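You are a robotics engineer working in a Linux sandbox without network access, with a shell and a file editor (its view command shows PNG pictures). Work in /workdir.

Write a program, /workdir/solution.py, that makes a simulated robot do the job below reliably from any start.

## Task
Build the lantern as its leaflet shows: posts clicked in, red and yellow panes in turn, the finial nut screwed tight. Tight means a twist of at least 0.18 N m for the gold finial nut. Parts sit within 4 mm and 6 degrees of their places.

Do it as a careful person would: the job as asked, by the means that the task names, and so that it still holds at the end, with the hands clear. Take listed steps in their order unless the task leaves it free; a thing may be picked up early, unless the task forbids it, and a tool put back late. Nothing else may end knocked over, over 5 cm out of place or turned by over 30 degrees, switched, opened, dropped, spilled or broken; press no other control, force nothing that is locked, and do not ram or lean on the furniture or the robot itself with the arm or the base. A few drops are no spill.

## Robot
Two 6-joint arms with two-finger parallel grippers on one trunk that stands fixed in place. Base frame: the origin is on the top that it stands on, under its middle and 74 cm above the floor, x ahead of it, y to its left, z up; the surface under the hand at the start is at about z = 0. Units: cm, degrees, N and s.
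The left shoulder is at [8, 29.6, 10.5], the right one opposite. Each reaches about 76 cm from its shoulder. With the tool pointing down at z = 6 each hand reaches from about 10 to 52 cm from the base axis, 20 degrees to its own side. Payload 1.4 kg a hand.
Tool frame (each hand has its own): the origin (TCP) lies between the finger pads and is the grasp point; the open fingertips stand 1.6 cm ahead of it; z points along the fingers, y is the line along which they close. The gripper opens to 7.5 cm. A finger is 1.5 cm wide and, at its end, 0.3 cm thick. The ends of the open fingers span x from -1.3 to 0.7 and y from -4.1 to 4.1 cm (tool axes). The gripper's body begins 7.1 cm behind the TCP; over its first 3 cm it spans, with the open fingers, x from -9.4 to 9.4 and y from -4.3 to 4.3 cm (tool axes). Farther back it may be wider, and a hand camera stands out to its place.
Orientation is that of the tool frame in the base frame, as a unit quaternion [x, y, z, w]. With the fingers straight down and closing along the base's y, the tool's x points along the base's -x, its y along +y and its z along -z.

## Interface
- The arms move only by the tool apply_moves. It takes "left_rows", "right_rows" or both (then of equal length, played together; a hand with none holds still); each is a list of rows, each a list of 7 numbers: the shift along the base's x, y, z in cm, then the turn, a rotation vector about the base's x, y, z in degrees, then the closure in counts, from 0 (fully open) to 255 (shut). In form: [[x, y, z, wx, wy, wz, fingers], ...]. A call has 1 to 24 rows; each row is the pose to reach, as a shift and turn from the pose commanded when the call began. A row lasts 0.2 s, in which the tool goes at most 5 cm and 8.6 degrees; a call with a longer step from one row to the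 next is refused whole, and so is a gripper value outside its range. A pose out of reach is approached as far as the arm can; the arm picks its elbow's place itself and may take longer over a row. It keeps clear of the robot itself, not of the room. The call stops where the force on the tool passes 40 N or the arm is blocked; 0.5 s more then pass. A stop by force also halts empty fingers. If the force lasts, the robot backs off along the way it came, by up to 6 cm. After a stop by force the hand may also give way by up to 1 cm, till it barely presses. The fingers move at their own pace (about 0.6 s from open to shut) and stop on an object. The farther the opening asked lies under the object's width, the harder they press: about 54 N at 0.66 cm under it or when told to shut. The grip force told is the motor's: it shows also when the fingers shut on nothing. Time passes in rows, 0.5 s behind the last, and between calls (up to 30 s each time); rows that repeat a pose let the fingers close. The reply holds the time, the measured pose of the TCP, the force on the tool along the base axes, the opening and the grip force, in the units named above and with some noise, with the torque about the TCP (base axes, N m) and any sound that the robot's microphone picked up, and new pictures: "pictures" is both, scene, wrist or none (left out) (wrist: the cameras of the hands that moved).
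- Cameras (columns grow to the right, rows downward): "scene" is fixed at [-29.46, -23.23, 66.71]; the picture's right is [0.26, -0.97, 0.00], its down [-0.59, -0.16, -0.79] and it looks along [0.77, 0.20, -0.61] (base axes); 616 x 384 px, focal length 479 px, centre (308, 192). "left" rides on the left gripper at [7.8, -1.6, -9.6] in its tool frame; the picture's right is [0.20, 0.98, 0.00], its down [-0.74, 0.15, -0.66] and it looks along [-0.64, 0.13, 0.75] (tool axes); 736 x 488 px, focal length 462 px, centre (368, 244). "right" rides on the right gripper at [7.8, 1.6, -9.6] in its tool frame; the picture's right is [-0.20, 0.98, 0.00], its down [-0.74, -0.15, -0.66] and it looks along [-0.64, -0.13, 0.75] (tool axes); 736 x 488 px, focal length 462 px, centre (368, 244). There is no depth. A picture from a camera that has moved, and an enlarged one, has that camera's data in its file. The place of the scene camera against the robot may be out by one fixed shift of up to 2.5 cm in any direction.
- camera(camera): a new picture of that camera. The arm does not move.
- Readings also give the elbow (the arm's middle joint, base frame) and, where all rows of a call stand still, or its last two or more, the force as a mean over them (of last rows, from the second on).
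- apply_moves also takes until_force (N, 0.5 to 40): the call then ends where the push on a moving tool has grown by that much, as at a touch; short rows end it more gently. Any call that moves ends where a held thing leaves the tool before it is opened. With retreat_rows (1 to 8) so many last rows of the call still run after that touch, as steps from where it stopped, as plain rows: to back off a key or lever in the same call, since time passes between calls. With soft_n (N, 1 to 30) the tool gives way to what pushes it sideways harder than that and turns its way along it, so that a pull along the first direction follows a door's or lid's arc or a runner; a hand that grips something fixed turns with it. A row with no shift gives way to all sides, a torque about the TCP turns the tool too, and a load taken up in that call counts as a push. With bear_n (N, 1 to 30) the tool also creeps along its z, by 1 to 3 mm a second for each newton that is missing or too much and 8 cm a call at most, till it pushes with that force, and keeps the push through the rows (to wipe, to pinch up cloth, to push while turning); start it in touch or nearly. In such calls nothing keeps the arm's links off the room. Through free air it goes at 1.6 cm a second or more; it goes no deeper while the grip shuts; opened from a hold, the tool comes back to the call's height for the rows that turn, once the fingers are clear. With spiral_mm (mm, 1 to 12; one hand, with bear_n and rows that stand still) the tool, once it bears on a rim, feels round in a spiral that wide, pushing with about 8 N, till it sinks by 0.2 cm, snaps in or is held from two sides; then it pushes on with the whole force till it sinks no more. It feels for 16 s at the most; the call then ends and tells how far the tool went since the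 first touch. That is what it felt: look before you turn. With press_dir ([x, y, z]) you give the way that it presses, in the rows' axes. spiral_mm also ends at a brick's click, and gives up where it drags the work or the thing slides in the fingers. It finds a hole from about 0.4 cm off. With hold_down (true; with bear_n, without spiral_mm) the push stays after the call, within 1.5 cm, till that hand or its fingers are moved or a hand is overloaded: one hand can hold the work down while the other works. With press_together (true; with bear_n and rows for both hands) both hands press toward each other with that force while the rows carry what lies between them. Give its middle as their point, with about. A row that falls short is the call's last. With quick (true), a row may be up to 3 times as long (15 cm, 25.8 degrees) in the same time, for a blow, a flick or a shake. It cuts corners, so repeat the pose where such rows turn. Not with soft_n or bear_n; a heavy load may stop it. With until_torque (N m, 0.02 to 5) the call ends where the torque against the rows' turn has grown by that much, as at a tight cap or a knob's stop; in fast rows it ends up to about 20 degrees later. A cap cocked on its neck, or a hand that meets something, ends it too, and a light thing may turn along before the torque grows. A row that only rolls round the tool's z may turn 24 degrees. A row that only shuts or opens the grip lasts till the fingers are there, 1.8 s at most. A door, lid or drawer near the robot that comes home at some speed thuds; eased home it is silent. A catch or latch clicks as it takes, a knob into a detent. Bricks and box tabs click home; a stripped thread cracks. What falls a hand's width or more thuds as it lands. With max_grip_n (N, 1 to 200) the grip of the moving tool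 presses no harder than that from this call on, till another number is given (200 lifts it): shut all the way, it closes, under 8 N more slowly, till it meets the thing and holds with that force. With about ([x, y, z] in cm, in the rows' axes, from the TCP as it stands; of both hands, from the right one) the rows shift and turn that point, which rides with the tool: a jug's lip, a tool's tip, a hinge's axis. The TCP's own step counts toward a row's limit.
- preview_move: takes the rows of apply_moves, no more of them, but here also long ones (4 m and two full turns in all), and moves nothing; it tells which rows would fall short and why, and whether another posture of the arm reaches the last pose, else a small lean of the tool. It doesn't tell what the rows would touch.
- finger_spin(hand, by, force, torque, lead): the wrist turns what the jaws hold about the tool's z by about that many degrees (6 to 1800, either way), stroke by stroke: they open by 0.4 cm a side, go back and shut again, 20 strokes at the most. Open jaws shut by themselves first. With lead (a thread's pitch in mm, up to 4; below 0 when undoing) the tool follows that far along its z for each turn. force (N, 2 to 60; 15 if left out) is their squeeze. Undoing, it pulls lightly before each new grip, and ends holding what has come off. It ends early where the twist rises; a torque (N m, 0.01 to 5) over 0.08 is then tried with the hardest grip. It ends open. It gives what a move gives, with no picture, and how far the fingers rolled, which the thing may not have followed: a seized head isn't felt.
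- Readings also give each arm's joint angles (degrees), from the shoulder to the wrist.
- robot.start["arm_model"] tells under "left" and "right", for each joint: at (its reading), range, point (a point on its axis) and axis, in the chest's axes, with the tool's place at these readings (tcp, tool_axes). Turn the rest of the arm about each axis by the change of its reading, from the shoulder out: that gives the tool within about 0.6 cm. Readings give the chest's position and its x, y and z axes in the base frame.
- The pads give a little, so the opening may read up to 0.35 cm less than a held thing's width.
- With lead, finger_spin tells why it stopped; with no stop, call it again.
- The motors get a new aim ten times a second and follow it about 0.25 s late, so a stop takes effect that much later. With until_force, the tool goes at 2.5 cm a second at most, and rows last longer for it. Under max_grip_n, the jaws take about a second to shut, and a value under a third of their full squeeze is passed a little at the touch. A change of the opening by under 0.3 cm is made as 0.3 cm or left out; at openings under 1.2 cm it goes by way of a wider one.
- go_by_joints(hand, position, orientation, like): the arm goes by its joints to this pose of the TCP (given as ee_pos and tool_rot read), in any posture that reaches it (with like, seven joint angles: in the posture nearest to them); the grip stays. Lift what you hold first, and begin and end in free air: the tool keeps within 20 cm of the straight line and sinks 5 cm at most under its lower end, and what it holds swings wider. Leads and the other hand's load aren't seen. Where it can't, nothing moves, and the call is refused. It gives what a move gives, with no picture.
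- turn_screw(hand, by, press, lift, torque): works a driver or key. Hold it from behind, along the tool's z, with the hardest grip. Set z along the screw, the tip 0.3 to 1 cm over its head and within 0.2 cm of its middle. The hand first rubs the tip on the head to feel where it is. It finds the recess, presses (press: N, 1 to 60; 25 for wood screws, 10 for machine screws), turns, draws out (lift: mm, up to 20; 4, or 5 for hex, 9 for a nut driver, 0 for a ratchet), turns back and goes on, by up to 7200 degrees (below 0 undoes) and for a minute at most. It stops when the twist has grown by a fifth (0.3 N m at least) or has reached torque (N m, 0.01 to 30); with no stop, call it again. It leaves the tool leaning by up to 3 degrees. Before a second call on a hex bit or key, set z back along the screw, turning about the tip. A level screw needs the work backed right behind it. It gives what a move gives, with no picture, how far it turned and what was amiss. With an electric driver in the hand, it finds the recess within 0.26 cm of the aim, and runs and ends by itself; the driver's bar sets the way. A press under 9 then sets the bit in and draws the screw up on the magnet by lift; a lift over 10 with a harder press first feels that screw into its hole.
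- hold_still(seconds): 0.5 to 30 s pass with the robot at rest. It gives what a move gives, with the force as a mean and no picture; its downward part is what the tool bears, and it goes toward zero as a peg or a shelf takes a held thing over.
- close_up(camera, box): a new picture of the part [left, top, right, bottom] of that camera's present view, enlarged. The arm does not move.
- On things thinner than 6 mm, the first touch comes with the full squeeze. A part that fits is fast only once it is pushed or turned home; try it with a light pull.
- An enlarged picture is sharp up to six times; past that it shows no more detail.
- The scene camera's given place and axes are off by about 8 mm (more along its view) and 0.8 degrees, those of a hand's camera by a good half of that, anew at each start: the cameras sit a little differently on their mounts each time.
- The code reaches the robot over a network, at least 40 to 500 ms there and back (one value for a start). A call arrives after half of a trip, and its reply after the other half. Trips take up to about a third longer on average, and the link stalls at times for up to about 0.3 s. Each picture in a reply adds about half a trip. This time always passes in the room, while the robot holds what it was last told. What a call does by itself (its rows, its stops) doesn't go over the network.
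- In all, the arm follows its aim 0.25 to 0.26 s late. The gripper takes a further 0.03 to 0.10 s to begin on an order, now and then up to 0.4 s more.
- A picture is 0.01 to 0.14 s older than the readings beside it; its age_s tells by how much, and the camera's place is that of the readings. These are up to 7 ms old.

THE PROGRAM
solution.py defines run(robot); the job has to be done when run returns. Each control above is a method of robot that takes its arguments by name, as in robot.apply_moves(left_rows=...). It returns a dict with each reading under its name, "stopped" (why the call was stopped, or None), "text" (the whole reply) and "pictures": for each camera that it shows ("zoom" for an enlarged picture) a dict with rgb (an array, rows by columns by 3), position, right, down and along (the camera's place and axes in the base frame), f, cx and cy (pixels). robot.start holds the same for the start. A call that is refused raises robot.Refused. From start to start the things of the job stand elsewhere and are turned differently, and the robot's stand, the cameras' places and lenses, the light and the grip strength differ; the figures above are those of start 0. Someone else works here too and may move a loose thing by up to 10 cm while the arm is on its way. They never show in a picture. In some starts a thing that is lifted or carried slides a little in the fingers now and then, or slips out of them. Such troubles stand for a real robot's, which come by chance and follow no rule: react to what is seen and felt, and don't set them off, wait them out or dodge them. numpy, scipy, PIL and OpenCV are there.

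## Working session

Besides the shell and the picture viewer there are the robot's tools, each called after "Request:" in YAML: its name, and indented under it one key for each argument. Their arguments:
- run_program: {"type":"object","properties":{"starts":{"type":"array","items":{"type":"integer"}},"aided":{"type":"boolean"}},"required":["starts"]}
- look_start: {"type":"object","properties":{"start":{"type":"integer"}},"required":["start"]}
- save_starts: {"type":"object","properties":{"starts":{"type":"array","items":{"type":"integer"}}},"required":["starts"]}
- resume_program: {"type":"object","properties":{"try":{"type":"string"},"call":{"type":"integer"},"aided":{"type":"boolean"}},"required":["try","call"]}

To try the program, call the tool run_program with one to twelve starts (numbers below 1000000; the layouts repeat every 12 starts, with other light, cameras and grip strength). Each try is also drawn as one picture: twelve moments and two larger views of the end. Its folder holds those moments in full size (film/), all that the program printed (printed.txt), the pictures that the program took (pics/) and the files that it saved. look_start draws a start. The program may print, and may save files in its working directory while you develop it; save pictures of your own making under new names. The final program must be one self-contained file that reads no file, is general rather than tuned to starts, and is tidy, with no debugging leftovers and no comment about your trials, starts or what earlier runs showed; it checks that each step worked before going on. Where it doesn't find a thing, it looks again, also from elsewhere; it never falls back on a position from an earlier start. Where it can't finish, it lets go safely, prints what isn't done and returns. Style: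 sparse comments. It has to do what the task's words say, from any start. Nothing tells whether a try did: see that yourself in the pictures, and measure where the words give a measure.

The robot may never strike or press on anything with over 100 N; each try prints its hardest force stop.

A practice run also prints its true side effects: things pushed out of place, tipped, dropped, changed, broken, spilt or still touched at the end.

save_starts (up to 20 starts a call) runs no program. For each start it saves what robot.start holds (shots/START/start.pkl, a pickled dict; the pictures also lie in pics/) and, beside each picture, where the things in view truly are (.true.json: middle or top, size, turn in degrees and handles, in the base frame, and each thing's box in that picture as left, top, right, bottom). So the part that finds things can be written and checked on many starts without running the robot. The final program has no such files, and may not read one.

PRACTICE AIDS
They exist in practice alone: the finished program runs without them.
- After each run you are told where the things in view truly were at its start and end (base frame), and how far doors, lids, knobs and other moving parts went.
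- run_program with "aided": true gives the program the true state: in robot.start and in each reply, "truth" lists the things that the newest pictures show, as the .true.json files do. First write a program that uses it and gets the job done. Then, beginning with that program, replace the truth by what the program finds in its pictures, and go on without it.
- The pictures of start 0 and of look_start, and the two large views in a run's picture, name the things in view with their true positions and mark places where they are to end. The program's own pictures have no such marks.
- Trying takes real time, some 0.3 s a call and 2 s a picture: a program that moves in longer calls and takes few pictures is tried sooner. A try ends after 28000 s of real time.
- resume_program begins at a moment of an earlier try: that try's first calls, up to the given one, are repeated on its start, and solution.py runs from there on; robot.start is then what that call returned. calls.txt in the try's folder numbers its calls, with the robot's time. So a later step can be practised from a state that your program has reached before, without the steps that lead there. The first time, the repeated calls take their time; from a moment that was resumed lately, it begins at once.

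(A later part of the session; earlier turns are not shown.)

View /workdir/w/a.png

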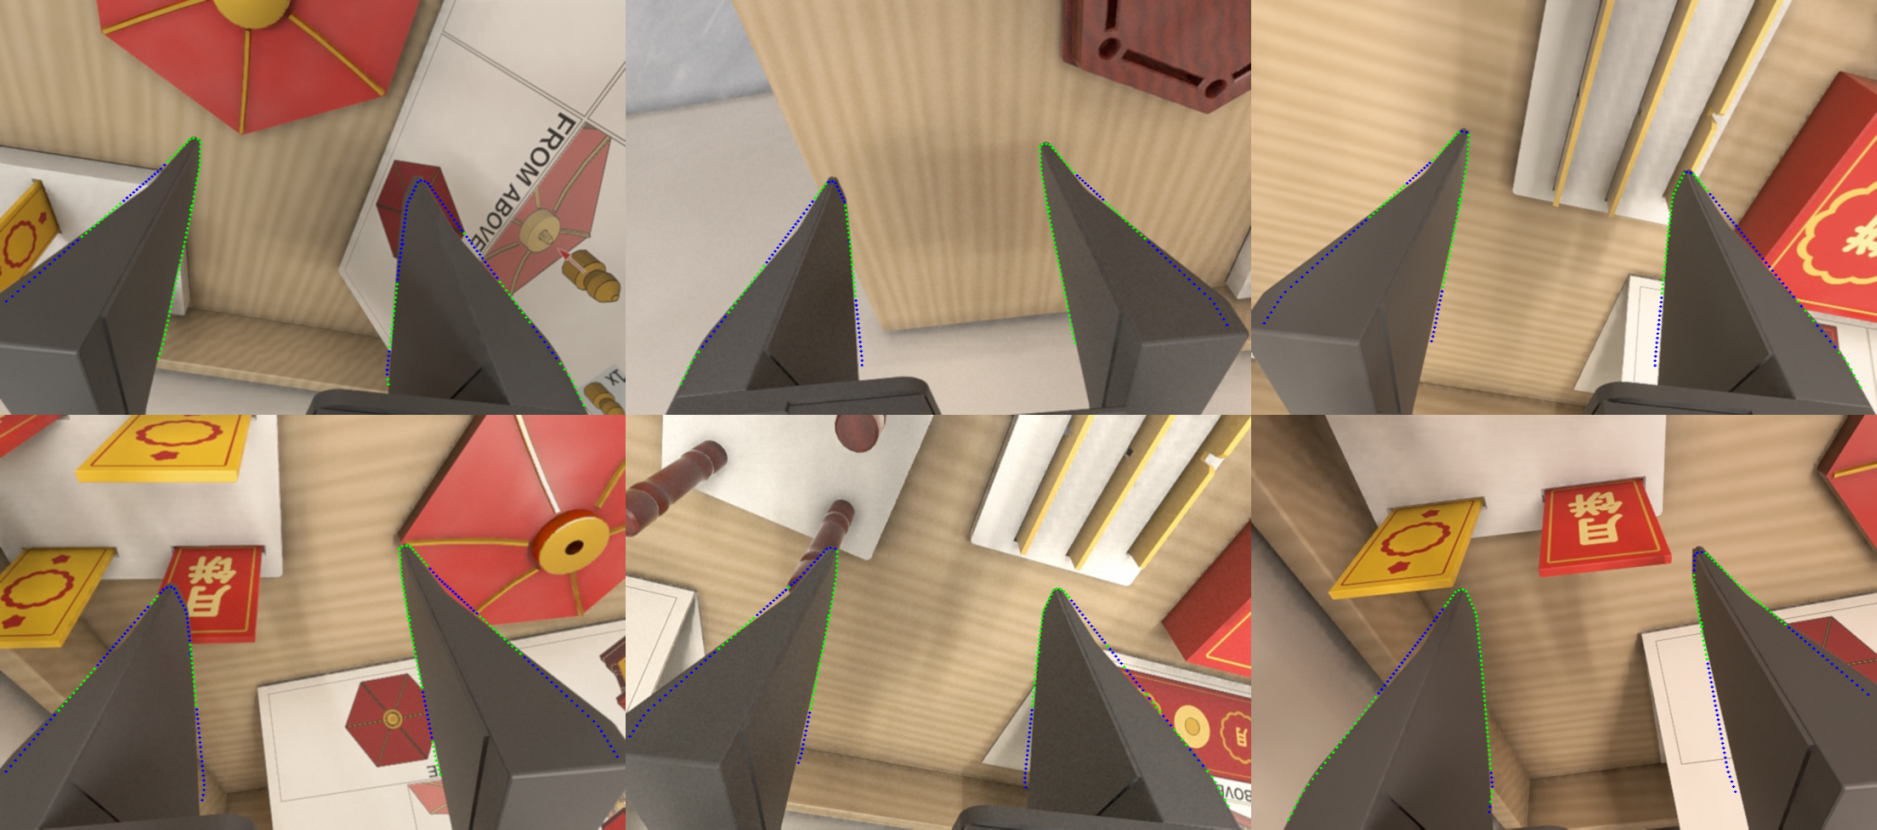

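```bash
cd /workdir && ls -la . src w runs && cat src/a_kin.py
```

```text
.:
total 48
drwxr-xr-x  8 agent agent 4096 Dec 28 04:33 .
drwxr-xr-x 22 root  root  4096 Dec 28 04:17 ..
drwxr-xr-x  2 agent agent 4096 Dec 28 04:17 pics
drwxr-xr-x  9 agent agent 4096 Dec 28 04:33 runs
drwxr-xr-x 14 agent agent 4096 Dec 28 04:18 shots
-rw-r--r--  1 agent agent 9376 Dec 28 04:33 solution.py
drwxr-xr-x  2 agent agent 4096 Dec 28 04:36 src
drwxr-xr-x  3 agent agent 4096 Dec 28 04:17 start0
drwxr-xr-x  2 agent agent 4096 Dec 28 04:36 w

runs:
total 36
drwxr-xr-x 9 agent agent 4096 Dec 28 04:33 .
drwxr-xr-x 8 agent agent 4096 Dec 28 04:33 ..
drwxr-xr-x 3 agent agent 4096 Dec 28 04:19 002_start1
drwxr-xr-x 4 agent agent 4096 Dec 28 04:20 003_start4
drwxr-xr-x 4 agent agent 4096 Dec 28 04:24 004_start4
drwxr-xr-x 5 agent agent 4096 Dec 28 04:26 005_start4
drwxr-xr-x 4 agent agent 4096 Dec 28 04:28 006_start4
drwxr-xr-x 5 agent agent 4096 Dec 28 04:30 007_start2
drwxr-xr-x 5 agent agent 4096 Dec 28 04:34 008_start4

src:
total 40
drwxr-xr-x 2 agent agent  4096 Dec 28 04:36 .
drwxr-xr-x 8 agent agent  4096 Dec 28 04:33 ..
-rw-r--r-- 1 agent agent  4390 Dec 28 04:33 a_kin.py
-rw-r--r-- 1 agent agent  6193 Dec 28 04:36 b_shapes.py
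-rw-r--r-- 1 agent agent 13892 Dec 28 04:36 c_vision.py

w:
total 15056
drwxr-xr-x 2 agent agent    4096 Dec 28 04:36 .
drwxr-xr-x 8 agent agent    4096 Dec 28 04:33 ..
-rw-r--r-- 1 agent agent 1605247 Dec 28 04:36 a.png
-rw-r--r-- 1 agent agent 1473181 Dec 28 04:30 b.png
-rw-r--r-- 1 agent agent    4068 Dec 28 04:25 base0.py
-rw-r--r-- 1 agent agent    1684 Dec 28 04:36 dev.py
-rw-r--r-- 1 agent agent     311 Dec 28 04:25 dumpl.py
-rw-r--r-- 1 agent agent    2983 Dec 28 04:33 exp_base.py
-rw-r--r-- 1 agent agent  611078 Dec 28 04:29 g_x+.png
-rw-r--r-- 1 agent agent  575027 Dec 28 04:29 g_x+f.png
-rw-r--r-- 1 agent agent  607366 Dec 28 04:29 g_x-.png
-rw-r--r-- 1 agent agent  575251 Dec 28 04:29 g_x-s.png
-rw-r--r-- 1 agent agent  612155 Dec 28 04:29 g_y+.png
-rw-r--r-- 1 agent agent  590661 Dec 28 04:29 g_y+f.png
-rw-r--r-- 1 agent agent     917 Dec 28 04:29 grid.py
-rw-r--r-- 1 agent agent    2172 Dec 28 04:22 kin.py
-rw-r--r-- 1 agent agent 2781140 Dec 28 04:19 m0.png
-rw-r--r-- 1 agent agent 2874985 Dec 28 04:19 m1.png
-rw-r--r-- 1 agent agent 3031437 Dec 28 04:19 m2.png
-rw-r--r-- 1 agent agent     524 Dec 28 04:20 mont.py
-rw-r--r-- 1 agent agent    1088 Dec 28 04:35 prof.py
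-rw-r--r-- 1 agent agent     618 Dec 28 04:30 rect.py
-rw-r--r-- 1 agent agent    1205 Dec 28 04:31 rect2.py
-rw-r--r-- 1 agent agent    1004 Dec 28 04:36 t1.py
-rw-r--r-- 1 agent agent     847 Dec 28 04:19 tab.py
import numpy as np
import cv2
from scipy.spatial import ConvexHull
from scipy.spatial.transform import Rotation

HANDS = ("left", "right")
UP = np.array([0., 0., 1.])
DOWN = np.diag([-1., 1., -1.])
rad, deg, norm = np.radians, np.degrees, np.linalg.norm


class Trouble(Exception):
    """A step did not work."""


# ---------------------------------------------------------------- geometry

def turn(axis, a):
    a = np.asarray(a, float)
    R = np.zeros(a.shape + (3, 3))
    i, j = (axis + 1) % 3, (axis + 2) % 3
    R[..., axis, axis] = 1
    R[..., i, i] = R[..., j, j] = np.cos(a)
    R[..., j, i] = np.sin(a)
    R[..., i, j] = -np.sin(a)
    return R


def rx(d):
    return turn(0, rad(d))


def ry(d):
    return turn(1, rad(d))


def rz(d):
    return turn(2, rad(d))


def pose(p=(0, 0, 0), R=np.eye(3)):
    p = np.asarray(p, float)
    T = np.zeros(np.broadcast_shapes(p.shape[:-1], R.shape[:-2]) + (4, 4))
    T[..., :3, :3], T[..., :3, 3], T[..., 3, 3] = R, p, 1
    return T


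def inv(T):
    Rt = np.swapaxes(T[..., :3, :3], -1, -2)
    return pose(-(Rt @ T[..., :3, 3:])[..., 0], Rt)


def apply(T, P):
    return np.asarray(P, float) @ np.swapaxes(T[..., :3, :3], -1, -2) + (T[..., None, :3, 3] if T.ndim > 2 else T[:3, 3])


def expm(w):
    return Rotation.from_rotvec(w).as_matrix()


def logm(R):
    return Rotation.from_matrix(R).as_rotvec()


def unit(v):
    v = np.asarray(v, float)
    return v / np.maximum(norm(v, axis=-1, keepdims=True), 1e-9)


def shifted(T, d):
    return pose(T[..., :3, 3] + np.asarray(d, float), T[..., :3, :3])


def swing(a, b):
    """The smallest rotation that takes direction a to direction b."""
    c = np.cross(a, b)
    return expm(unit(c) * np.arctan2(norm(c), np.dot(a, b)))


def angle(a, b):
    return deg(np.arctan2(norm(np.cross(a, b)), np.dot(a, b)))


def heading(v):
    return deg(np.arctan2(v[1], v[0]))


def apart(A, B):
    return norm(A[:3, 3] - B[:3, 3]), deg(norm(logm(A[:3, :3].T @ B[:3, :3])))


def line(A, B, n):
    s = np.arange(1, n + 1)[:, None] / n
    return pose(A[:3, 3] + s * (B[:3, 3] - A[:3, 3]), expm(s * logm(B[:3, :3] @ A[:3, :3].T)) @ A[:3, :3])


def pointing(head, lean):
    """Tool axes with level jaws, the fingers leaning from straight down toward the heading."""
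    return rz(head) @ ry(-np.asarray(lean, float)) @ DOWN


# -------------------------------------------------------------- kinematics

SHOULDER, UPPER, FORE, BEND, WRIST = 2.0, 26.41, 25.22, rad(13.74), 7.41
WRIST_IN_TOOL = np.array([-4.406, 0, -16.62])
LEVEL = np.array([[0., 0, 1], [0, 1, 0], [-1, 0, 0]])
LOW = rad([-145, -88, 2, -88, -88, -118])
HIGH = rad([145, 118, 175, 88, 88, 118])


def forward(root, q):
    """Tool pose, and the places of shoulder, elbow, pitch joint and wrist."""
    q = np.moveaxis(q, -1, 0)
    fore = q[1] + q[2] - np.pi / 2
    pitch = fore + q[3]
    one = np.ones_like(pitch)
    r = np.cumsum([SHOULDER * one, UPPER * np.sin(q[1]), FORE * np.cos(fore - BEND), WRIST * np.cos(pitch)], 0)
    z = np.cumsum([0 * one, UPPER * np.cos(q[1]), -FORE * np.sin(fore - BEND), -WRIST * np.sin(pitch)], 0)
    joints = np.stack([r * np.cos(q[0]), r * np.sin(q[0]), z], -1) + root
    R = turn(2, q[0]) @ turn(1, pitch) @ turn(2, q[4]) @ turn(0, q[5]) @ LEVEL
    return pose(joints[3] - R @ WRIST_IN_TOOL, R), joints


def inverse(root, T):
    """Joint angles, and the room left to the nearest limit in degrees (below 0: out of reach)."""
    R = T[..., :3, :3]
    W = T[..., :3, 3] + R @ WRIST_IN_TOOL - root
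    yaw = np.arctan2(W[..., 1], W[..., 0])
    M = turn(2, -yaw) @ R @ LEVEL.T
    pitch = np.arctan2(-M[..., 2, 0], M[..., 0, 0])
    pitch = np.where(pitch < -np.pi / 2, pitch + 2 * np.pi, pitch)
    reach = np.hypot(W[..., 0], W[..., 1])
    r, z = reach - SHOULDER - WRIST * np.cos(pitch), W[..., 2] + WRIST * np.sin(pitch)
    d = np.hypot(r, z)
    knee = np.arccos(np.clip((d * d - UPPER ** 2 - FORE ** 2) / (2 * UPPER * FORE), -1, 1))
    lift = np.arctan2(r, z) - np.arctan2(FORE * np.sin(knee), UPPER + FORE * np.cos(knee))
    elbow = knee + BEND
    q = np.stack([yaw, lift, elbow, pitch - lift - elbow + np.pi / 2, np.arcsin(np.clip(M[..., 1, 0], -1, 1)),
                  np.arctan2(-M[..., 1, 2], M[..., 1, 1])], -1)
    room = deg(np.minimum(q - LOW, HIGH - q).min(-1))
    return q, np.minimum(room, np.minimum(5 * (UPPER + FORE - 0.3 - d), 3 * (reach - 6)))
```

```bash
cd /workdir && cat src/b_shapes.py src/c_vision.py
```

```text
# ------------------------------------------------------------------ shapes

# Typical colour of each material; only the differences between them are used.
COLOUR = {
    "table": (190, 155, 105), "wood": (100, 48, 42), "hole": (35, 10, 8), "white": (205, 200, 190),
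    "red": (180, 40, 30), "yellow": (205, 155, 30), "cream": (220, 205, 155), "grey": (175, 165, 150),
    "hand": (50, 48, 45), "unknown": (0, 0, 0)}
MATERIAL = {name: i for i, name in enumerate(COLOUR)}


class Piece:
    """A convex piece of a thing. Marks lie on a surface; quiet pieces only hide others."""

    def __init__(self, points, material, mark=False, quiet=False):
        self.points = P = np.asarray(points, float)
        self.material, self.mark, self.quiet = MATERIAL[material], mark, quiet
        hull = ConvexHull(P)
        self.planes = np.unique(np.round(hull.equations, 4), axis=0)
        face = np.repeat(np.arange(len(hull.simplices)), 3)
        other = hull.neighbors.ravel()
        n1, n2 = hull.equations[face, :3], hull.equations[other, :3]
        keep = (face < other) & ((n1 * n2).sum(1) < 0.99995)
        self.ends = hull.simplices[:, [[1, 2], [0, 2], [0, 1]]].reshape(-1, 2)[keep]
        self.n1, self.n2 = n1[keep], n2[keep]
        self.centre = (P.min(0) + P.max(0)) / 2
        self.radius = norm(P - self.centre, axis=1).max()


def lathe(profile, n=24, at=(0, 0)):
    a = np.arange(n) * 2 * np.pi / n
    return np.array([(at[0] + r * np.cos(t), at[1] + r * np.sin(t), z) for z, r in profile for t in a])


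def block(x, y, z0, z1, at=(0, 0)):
    return np.array([(at[0] + i * x / 2, at[1] + j * y / 2, z) for i in (-1, 1) for j in (-1, 1) for z in (z0, z1)])


def rounded(x, y, r, z0, z1):
    corner = lathe([(z0, r), (z1, r)], 8)
    return np.concatenate([corner + (i * (x / 2 - r), j * (y / 2 - r), 0) for i in (-1, 1) for j in (-1, 1)])


DIM = dict(deck=2.4, body=8.89, flange=9.4, flange_h=0.6, bevel=0.06, circle=7.25, socket=0.5, slot_x=5.24, slot_y=0.48,
           sunk=0.08, rod=0.4, rod_h=14.3, eave=9.4, eave_h=1.2, boss=1.78, boss_h=3.7, post_r=0.68, shaft=0.6, tenon=0.44,
           pane_x=5.1, pane_y=0.4, pane_h=9.1, ring0=2.07, ring1=1.97, ring_h0=1.4, ring_h=4.4,
           nut_r=1.4, nut_h=1.5, b0=0.7, b1=1.1, b1z=2.1, b2=1.1, b2z=2.6, b3=0.6, b3z=3.25, nut_top=3.7,
           prx=12., pry=19., nrx=16., nry=19., rack_h=2.0, rack_foot=0.15, pair=4.3,
           f0x=0.5, f0b=-0.6, f0t=0.3, f1z=-0.6, f1x=0.7, f1t=0.65, f2z=-5.2, f2x=0.5, f2t=2.2, f3x=0.45, f3t=2.2,
           g1z=0.6, g1x=-1.6, g1y=0.0, g2x=-5., g2y=0.15, f0z=1.6)


def shapes(d):
    g = type("Sizes", (), d)
    b = g.bevel
    sockets = [g.circle * rz(60 * k)[:2, 0] for k in range(6)]
    slot = block(g.slot_y, g.slot_x, g.deck - g.sunk - 0.01, g.deck - g.sunk, (g.circle * np.cos(np.pi / 6), 0))
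    post_places = [(x, y) for x in (-3.5, 3.5) for y in (-7, 0, 7)]
    pane_places = [(x, y) for x in (-g.pair, g.pair) for y in (-7.5, 0, 7.5)]
    out = {
        "base": [(lathe([(0, g.flange), (g.flange_h - b, g.flange), (g.flange_h, g.flange - b)], 6), "wood"),
                 (lathe([(0.3, g.body), (g.deck - b, g.body), (g.deck, g.body - b)], 6), "wood"),
                 (lathe([(g.deck, g.rod), (g.rod_h - 0.15, g.rod), (g.rod_h, g.rod - 0.12)], 16), "yellow")]
        + [(lathe([(g.deck - g.sunk - 0.01, g.socket), (g.deck - g.sunk, g.socket)], 16, c), "hole", True) for c in sockets]
        + [(slot @ rz(30 + 60 * k).T, "hole", True) for k in range(6)],
        "roof": [(lathe([(0, g.eave), (g.eave_h, g.eave)], 6), "wood"),
                 (lathe([(g.eave_h, g.eave), (g.eave_h + 0.3, 3)], 6), "red"),
                 (lathe([(g.eave_h + 0.2, 5.5), (g.boss_h - 0.9, g.boss)], 6), "red", False, True),
                 (lathe([(g.eave_h + 1, g.boss), (g.boss_h - 0.02, g.boss)]), "red", False, True),
                 (lathe([(g.boss_h - 0.02, g.boss), (g.boss_h, g.boss)]), "yellow")],
        "post": [(lathe([(0, g.tenon - 0.14), (0.15, g.tenon), (1.2, g.tenon)], 16), "wood"),
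                 (lathe([(1.2, g.post_r), (2.4, g.post_r), (2.6, g.shaft - 0.04)], 16), "wood"),
                 (lathe([(2.6, g.shaft - 0.04), (2.8, g.post_r), (3.05, g.post_r), (3.3, g.shaft)], 16), "wood"),
                 (lathe([(3.3, g.shaft), (6.9, g.shaft)], 16), "wood"),
                 (lathe([(6.9, g.shaft), (7.15, g.post_r), (7.4, g.post_r), (7.6, g.shaft - 0.04)], 16), "wood"),
                 (lathe([(7.6, g.shaft - 0.04), (7.8, g.post_r), (8.9, g.post_r), (9, g.post_r - 0.1)], 16), "wood")],
        "red": [(block(g.pane_x, g.pane_y, 0, g.pane_h), "red")],
        "yellow": [(block(g.pane_x, g.pane_y, 0, g.pane_h), "yellow")],
        "ring": [(lathe([(0, g.ring0), (g.ring_h0, g.ring0)]), "grey"),
                 (lathe([(g.ring_h0, g.ring1), (g.ring_h, g.ring1)]), "cream"),
                 (lathe([(g.ring_h, 0.5), (g.ring_h + 0.01, 0.5)], 16), "hole", True)],
        "nut": [(lathe([(0, g.nut_r), (g.nut_h, g.nut_r)]), "yellow"),
                (lathe([(g.nut_h, g.b0), (g.b1z, g.b1), (g.b2z, g.b2), (g.b3z, g.b3), (g.nut_top, 0.05)]), "yellow")],
        "post rack": [(rounded(g.prx, g.pry, 0.4, g.rack_foot, g.rack_h), "white")],
        "pane rack": [(rounded(g.nrx, g.nry, 0.4, g.rack_foot, g.rack_h), "white")],
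        "finger": [([(g.f0x, 0, g.f0z), (g.f0x, g.f0t, g.f0z), (g.f0b, 0, g.f0z), (g.f0b, g.f0t, g.f0z),
                     (g.g1x, g.g1y, g.g1z), (g.f1x, 0, g.f1z), (g.f1x, g.f1t, g.f1z), (-2.4, g.f1t, g.f1z)], "hand"),
                   ([(g.g1x, g.g1y, g.g1z), (g.f1x, 0, g.f1z), (g.f1x, g.f1t, g.f1z), (g.g2x, g.g2y, -2.6),
                     (-4.8, 1.0, -2.6), (g.f2x, g.f2t, g.f2z), (g.f3x, g.f3t, -6.5), (0.4, 0.4, -6.5),
                     (-6, 0.5, -6.5), (-6, 2, -6.5)], "hand")],
        "palm": [(block(10.4, 9, -9.2, -6.5, (-4.3, 0)), "unknown"), (block(11, 13, -7.2, -6.2, (-4.4, 0)), "unknown"),
                 (lathe([(-24, 3.6), (-9, 3.2)], 8, (-4.4, 0)), "unknown"),
                 (block(7, 1.2, -12.6, -11.3, (2, 0)), "unknown")],
        "lens": [(block(3.6, 3.6, -3.4, 0), "unknown")]}
    return out


SHAPE = {kind: [Piece(*p) for p in pieces] for kind, pieces in shapes(DIM).items()}


# ------------------------------------------------------------------ vision

def spread(cm, degrees):
    """Information matrix of a pose with these standard deviations."""
    return np.diag(1 / np.r_[np.ones(3) * cm, rad(np.ones(3) * degrees)] ** 2)


class Node:
    """A frame with an estimated pose T in its parent, and perhaps a shape."""

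    def __init__(self, kind, T, parent=None):
        self.kind, self.T, self.parent = kind, np.array(T, float), parent
        self.pieces = SHAPE.get(kind, [])

    def world(self):
        return self.T if self.parent is None else self.parent.world() @ self.T

    def chain(self):
        return [self] + (self.parent.chain() if self.parent else [])

    def attach(self, parent):
        T = self.world()
        self.parent, self.T = parent, T if parent is None else inv(parent.world()) @ T

    @property
    def place(self):
        return self.world()[:3, 3]

    @property
    def axis(self):
        return self.world()[:3, 2]


def tone(rgb):
    """Brightness, redness and yellowness on a log scale, where a colour cast is only an offset."""
    v = np.log(np.asarray(rgb, np.float32) + 12)
    return np.stack([0.6 * v.mean(-1), v[..., 0] - v[..., 1], 0.7 * (v[..., 1] - v[..., 2])], -1)


TONE = tone(list(COLOUR.values()))


class View:
    """A picture and the node of the camera that took it."""

    def __init__(self, picture, camera):
        self.camera, self.f = camera, picture["f"]
        self.centre = np.array([picture["cx"], picture["cy"]]) - 0.5
        self.rgb = cv2.GaussianBlur(np.asarray(picture["rgb"], np.float32), (0, 0), 0.7)
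        self.size = np.array(self.rgb.shape[1::-1])
        self.tone = tone(self.rgb)

    def project(self, X):
        C = apply(inv(self.camera.world()), X)
        return self.centre + self.f * C[..., :2] / np.maximum(C[..., 2:], 0.1), C

    def rays(self, uv):
        d = np.concatenate([(uv - self.centre) / self.f, np.ones(np.shape(uv)[:-1] + (1,))], -1)
        return unit(d @ self.camera.world()[:3, :3].T)

    def on_level(self, uv, z):
        d, eye = self.rays(uv), self.camera.place
        return eye + d * (z - eye[2]) / np.minimum(d[..., 2:], -0.02)

    def inside(self, uv, margin=3):
        return ((uv > margin) & (uv < self.size - 1 - margin)).all(-1)


def sample(image, uv):
    uv = np.asarray(uv, np.float32)
    flat = uv.reshape(len(uv), -1, 2)
    return cv2.remap(image, flat, None, cv2.INTER_LINEAR, borderMode=cv2.BORDER_REPLICATE).reshape(uv.shape[:-1] + image.shape[2:])


def cast(eye, rays, things):
    """For each ray the distance, material and index of the first thing it meets."""
    far = np.where(rays[:, 2] < -0.01, -eye[2] / np.minimum(rays[:, 2], -0.01) + 1.5, 1e3)
    material, who = np.full(len(rays), MATERIAL["table"]), np.full(len(rays), -1)
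    for k, thing in enumerate(things):
        T = thing.world()
        o, d = (eye - T[:3, 3]) @ T[:3, :3], rays @ T[:3, :3]
        for piece in thing.pieces:
            to = piece.centre - o
            along = d @ to
            near = np.flatnonzero((to @ to - along ** 2 < piece.radius ** 2) & (along > -piece.radius))
            if not len(near):
                continue
            slope = d[near] @ piece.planes[:, :3].T
            t = -(piece.planes[:, :3] @ o + piece.planes[:, 3]) / np.where(np.abs(slope) < 1e-9, 1e-9, slope)
            enter, leave = np.where(slope < 0, t, -1e9).max(1), np.where(slope >= 0, t, 1e9).min(1)
            met = (enter < leave) & (enter > 0.5)
            enter = enter - 0.5 * piece.mark
            met &= enter < far[near]
            i = near[met]
            far[i], material[i], who[i] = enter[met], piece.material, k
    return far, material, who


class Outline:
    """Points along the visible outlines of some things in a view, with the contrast expected at each."""

    def __init__(self, view, targets, things, gap=5.0):
        self.view, self.targets = view, targets
        eye = view.camera.place
        rows, self.tags = [], []
        for k, thing in enumerate(targets):
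            T = thing.world()
            o = (eye - T[:3, 3]) @ T[:3, :3]
            for j, piece in enumerate(thing.pieces):
                if piece.quiet or piece.material == MATERIAL["unknown"]:
                    continue
                A, B = piece.points[piece.ends[:, 0]], piece.points[piece.ends[:, 1]]
                rim = np.flatnonzero(((o - A) * piece.n1).sum(1) * ((o - A) * piece.n2).sum(1) < 0)
                A, B = A[rim], B[rim]
                sight = (A + B) / 2 - o
                out = np.cross(B - A, sight)
                length = norm(out, axis=1) / (sight ** 2).sum(1) * view.f
                out = unit(out) * np.sign((out * (piece.n1 + piece.n2)[rim]).sum(1))[:, None]
                count = np.where(length < 1.5, 0, np.clip(np.round(length / gap), 1, 150)).astype(int)
                e = np.repeat(np.arange(len(rim)), count)
                s = (np.arange(len(e)) - np.repeat(np.cumsum(count) - count, count) + 0.5) / count[e]
                rows.append(np.c_[A[e] + s[:, None] * (B - A)[e], out[e] @ T[:3, :3].T, np.full(len(e), k),
                                  np.full(len(e), piece.material), np.minimum(length[e] / count[e] / gap, 1),
                                  np.full(len(e), j), piece.ends[rim][e], s])
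        rows = np.concatenate(rows)
        self.local, self.who = rows[:, :3], rows[:, 6].astype(int)
        uv, C = view.project(self.points())
        n = unit((rows[:, 3:6] @ view.camera.world()[:3, :3])[:, :2])
        ok = np.flatnonzero(view.inside(uv) & (C[:, 2] > 3))
        depth, own = norm(C[ok], axis=1), rows[ok, 7].astype(int)
        step = max(1.5, view.f / 600)
        far, material, _ = cast(eye, view.rays(np.concatenate([uv[ok] + s * step * n[ok] for s in (-0.7, 1, 2.5)])), things)
        far, material = far.reshape(3, -1), material.reshape(3, -1)
        contrast = TONE[own] - TONE[material[1]]
        seen = (material[0] == own) & (far[0] > depth - 6) & (far[1] > depth - 0.6) & (material[2] == material[1])
        seen &= (material[1] != MATERIAL["unknown"]) & (norm(contrast, axis=1) > 0.1)
        ok = ok[seen]
        self.local, self.who, self.normal, self.weight = self.local[ok], self.who[ok], n[ok], rows[ok, 8]
        self.contrast, self.own, self.tags = contrast[seen], own[seen], rows[ok, 9:]
        self.uv, self.depth = uv[ok], C[ok, 2]

    def points(self):
        T = np.array([t.world() for t in self.targets])[self.who]
        return np.einsum("nij,nj->ni", T[:, :3, :3], self.local) + T[:, :3, 3]

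    def strength(self, step):
        """How well a step in tone, from outside to inside, matches the expected one: 0 to 1."""
        size = norm(self.contrast, axis=1)[:, None]
        along = np.einsum("nkc,nc->nk", step, self.contrast) / size
        return np.clip(along / (0.45 * size), 0, 1) * np.clip(along / (norm(step, axis=2) + 1e-6), 0, 1) ** 2, along

    def search(self, reach, keep=3):
        """Offsets along the normal of the best few edges near each point, and their strengths."""
        s = np.arange(-reach - 5, reach + 6)
        tangent = self.normal[:, ::-1] * (1, -1)
        at = self.uv[:, None] + s[:, None] * self.normal[:, None]
        rgb = sum(sample(self.view.rgb, at + t * tangent[:, None]) for t in (-1.2, 0, 1.2)) / 3
        shade = tone(rgb)
        value, along = self.strength(shade[:, :-4] - shade[:, 4:])
        peak = np.zeros_like(value)
        peak[:, 1:-1] = (along[:, 1:-1] >= along[:, :-2]) & (along[:, 1:-1] > along[:, 2:])
        value = (value + 0.02 * np.clip(along, 0, 2)) * peak * self.view.inside(at[:, 2:-2], 1)
        value[:, :3] = value[:, -3:] = 0
        best = np.argsort(-value, 1)[:, :keep]
        value = np.take_along_axis(value, best, 1)
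        row = np.arange(len(best))[:, None, None]
        window = rgb[row, np.clip(best[..., None] + 2 + np.arange(-3, 4), 0, len(s) - 1)]
        jump = window[:, :, :2].mean(2) - window[:, :, -2:].mean(2)
        rise = np.einsum("nkwc,nkc->nkw", window[:, :, :-1] - window[:, :, 1:], jump)
        rise = np.clip(rise - 0.3 * rise.max(2, keepdims=True), 0, None) + 1e-6
        return s[best + 2] + rise @ (np.arange(6) - 2.5) / rise.sum(2), np.where(value > 0.15, value, 0)

    def best_shift(self, reach, pick=None):
        """The shift of the picture, up to reach pixels, that fits the outline best."""
        k = max(1, int(reach / 14))
        small = cv2.GaussianBlur(self.view.tone, (0, 0), 0.9 * k)
        s = np.arange(-reach, reach + 1, 1.5 * k)
        shifts = np.stack(np.meshgrid(s, s), -1).reshape(-1, 2)
        at, n = self.uv[:, None] + shifts, 1.8 * k * self.normal[:, None]
        value = self.strength(sample(small, at - n) - sample(small, at + n))[0]
        score = self.weight @ np.where(self.view.inside(at), value, 0.25) / self.weight.sum()
        i = np.argmax(score - 0.06 * (shifts ** 2).sum(1) / reach ** 2)
        return shifts[i], score[i]


def twist_of(T):
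    return np.r_[T[:3, 3], logm(T[:3, :3])]


class Fit:
    """Moves the free nodes till the outlines of the targets lie on the edges in the pictures.

    looks: (view, targets) pairs. free: for each node its expected pose and the information on it.
    """

    def __init__(self, looks, free, things):
        self.looks, self.free, self.things = looks, free, things
        self.nodes = list(free)

    def outlines(self, gap):
        found = [Outline(view, targets, self.things, gap) for view, targets in self.looks if targets]
        return [o for o in found if len(o.uv)]

    def slopes(self, o, normal):
        """Pixel positions, and how their offsets along the normal change with each free node."""
        X = o.points()
        uv, C = o.view.project(X)
        g = np.c_[normal, -(normal * C[:, :2]).sum(1) / C[:, 2]] * (o.view.f / C[:, 2:]) @ o.view.camera.world()[:3, :3].T
        J = np.zeros((len(X), len(self.nodes), 6))
        cameras = o.view.camera.chain()
        for i, node in enumerate(self.nodes):
            sign = np.array([node in t.chain() for t in o.targets], float)[o.who] - (node in cameras)
            if sign.any():
                T = node.world()
                J[:, i] = sign[:, None] * np.c_[g @ T[:3, :3], np.cross(X - T[:3, 3], g) @ T[:3, :3]]
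        return uv, J.reshape(len(X), -1)

    def step(self, terms):
        n = 6 * len(self.nodes)
        H, b = np.zeros((n, n)), np.zeros(n)
        for i, node in enumerate(self.nodes):
            T0, info = self.free[node]
            s = slice(6 * i, 6 * i + 6)
            D = inv(T0) @ node.T
            A = np.eye(6)
            A[:3, :3] = D[:3, :3]
            A[3:, 3:] = expm(logm(D[:3, :3]) / 2)
            H[s, s], b[s] = A.T @ info @ A, -A.T @ info @ twist_of(D)
        for J, miss, w in terms:
            H += J.T @ (J * w[:, None])
            b += J.T @ (w * miss)
        self.cov = np.linalg.inv(H)
        for node, d in zip(self.nodes, (self.cov @ b).reshape(-1, 6)):
            node.T = node.T @ pose(d[:3], expm(d[3:]))

    def share(self, o):
        """Weights such that a long outline does not count as endless evidence."""
        total = np.bincount(o.who, o.weight, len(o.targets))
        return o.weight * np.minimum(1, 40 / np.maximum(total, 1))[o.who]

    def rough(self, cm):
        """Slides each view's outlines as a whole onto the picture."""
        jobs = [(o, o.uv + o.best_shift(np.clip(cm * o.view.f / np.median(o.depth), 8, 200))[0])
                for o in self.outlines(10.0)]
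        for _ in range(3):
            terms = []
            for o, goal in jobs:
                for axis in np.eye(2):
                    uv, J = self.slopes(o, np.tile(axis, (len(goal), 1)))
                    terms.append((J, (goal - uv) @ axis, self.share(o) / (o.view.f / 15) ** 2))
            self.step(terms)
        return self

    def refine(self, cms=(0.8, 0.5, 0.25, 0.15)):
        for cm in cms:
            jobs = []
            for o in self.outlines(7.0 if cm > 0.3 else 5.0):
                scale = o.view.f / o.depth
                reach = int(np.clip(cm * np.median(scale), 4, 60))
                offset, value = o.search(reach)
                jobs.append((o, offset + (o.uv * o.normal).sum(1)[:, None], value, reach, np.hypot(0.5, 0.02 * scale)))
            for shrink in (0.6, 0.4, 0.3, 0.2):
                terms = []
                for o, goal, value, reach, noise in jobs:
                    uv, J = self.slopes(o, o.normal)
                    miss = goal - (uv * o.normal).sum(1)[:, None]
                    width = np.maximum(shrink * reach, 1.5 * noise)[:, None]
                    like = value / (1 + (miss / width) ** 2) ** 2
                    k = np.argmax(like, 1)[:, None]
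                    miss, like = np.take_along_axis(miss, k, 1)[:, 0], np.take_along_axis(like, k, 1)[:, 0]
                    terms.append((J, miss, self.share(o) * like * (1.5 / width[:, 0]) ** 2))
                self.step(terms)
        self.found = {}
        for o, goal, value, reach, noise in jobs:
            miss = goal - (o.view.project(o.points())[0] * o.normal).sum(1)[:, None]
            hit = ((np.abs(miss) < 2.5 * noise[:, None]) & (value > 0.25)).any(1)
            for k, thing in enumerate(o.targets):
                self.found[o.view, thing] = np.array([o.weight[(o.who == k) & hit].sum(), o.weight[o.who == k].sum()])
        self.jobs = jobs
        return self

    def support(self, things=None, view=None):
        """The share of the outline that lies on edges, and the outline's length in points."""
        hit, total = sum((n for (v, t), n in self.found.items()
                          if (things is None or t in things) and view in (None, v)), np.zeros(2))
        return hit / max(total, 1e-6), total

    def doubt(self, node):
        i = 6 * self.nodes.index(node)
        return self.cov[i:i + 6, i:i + 6]
```

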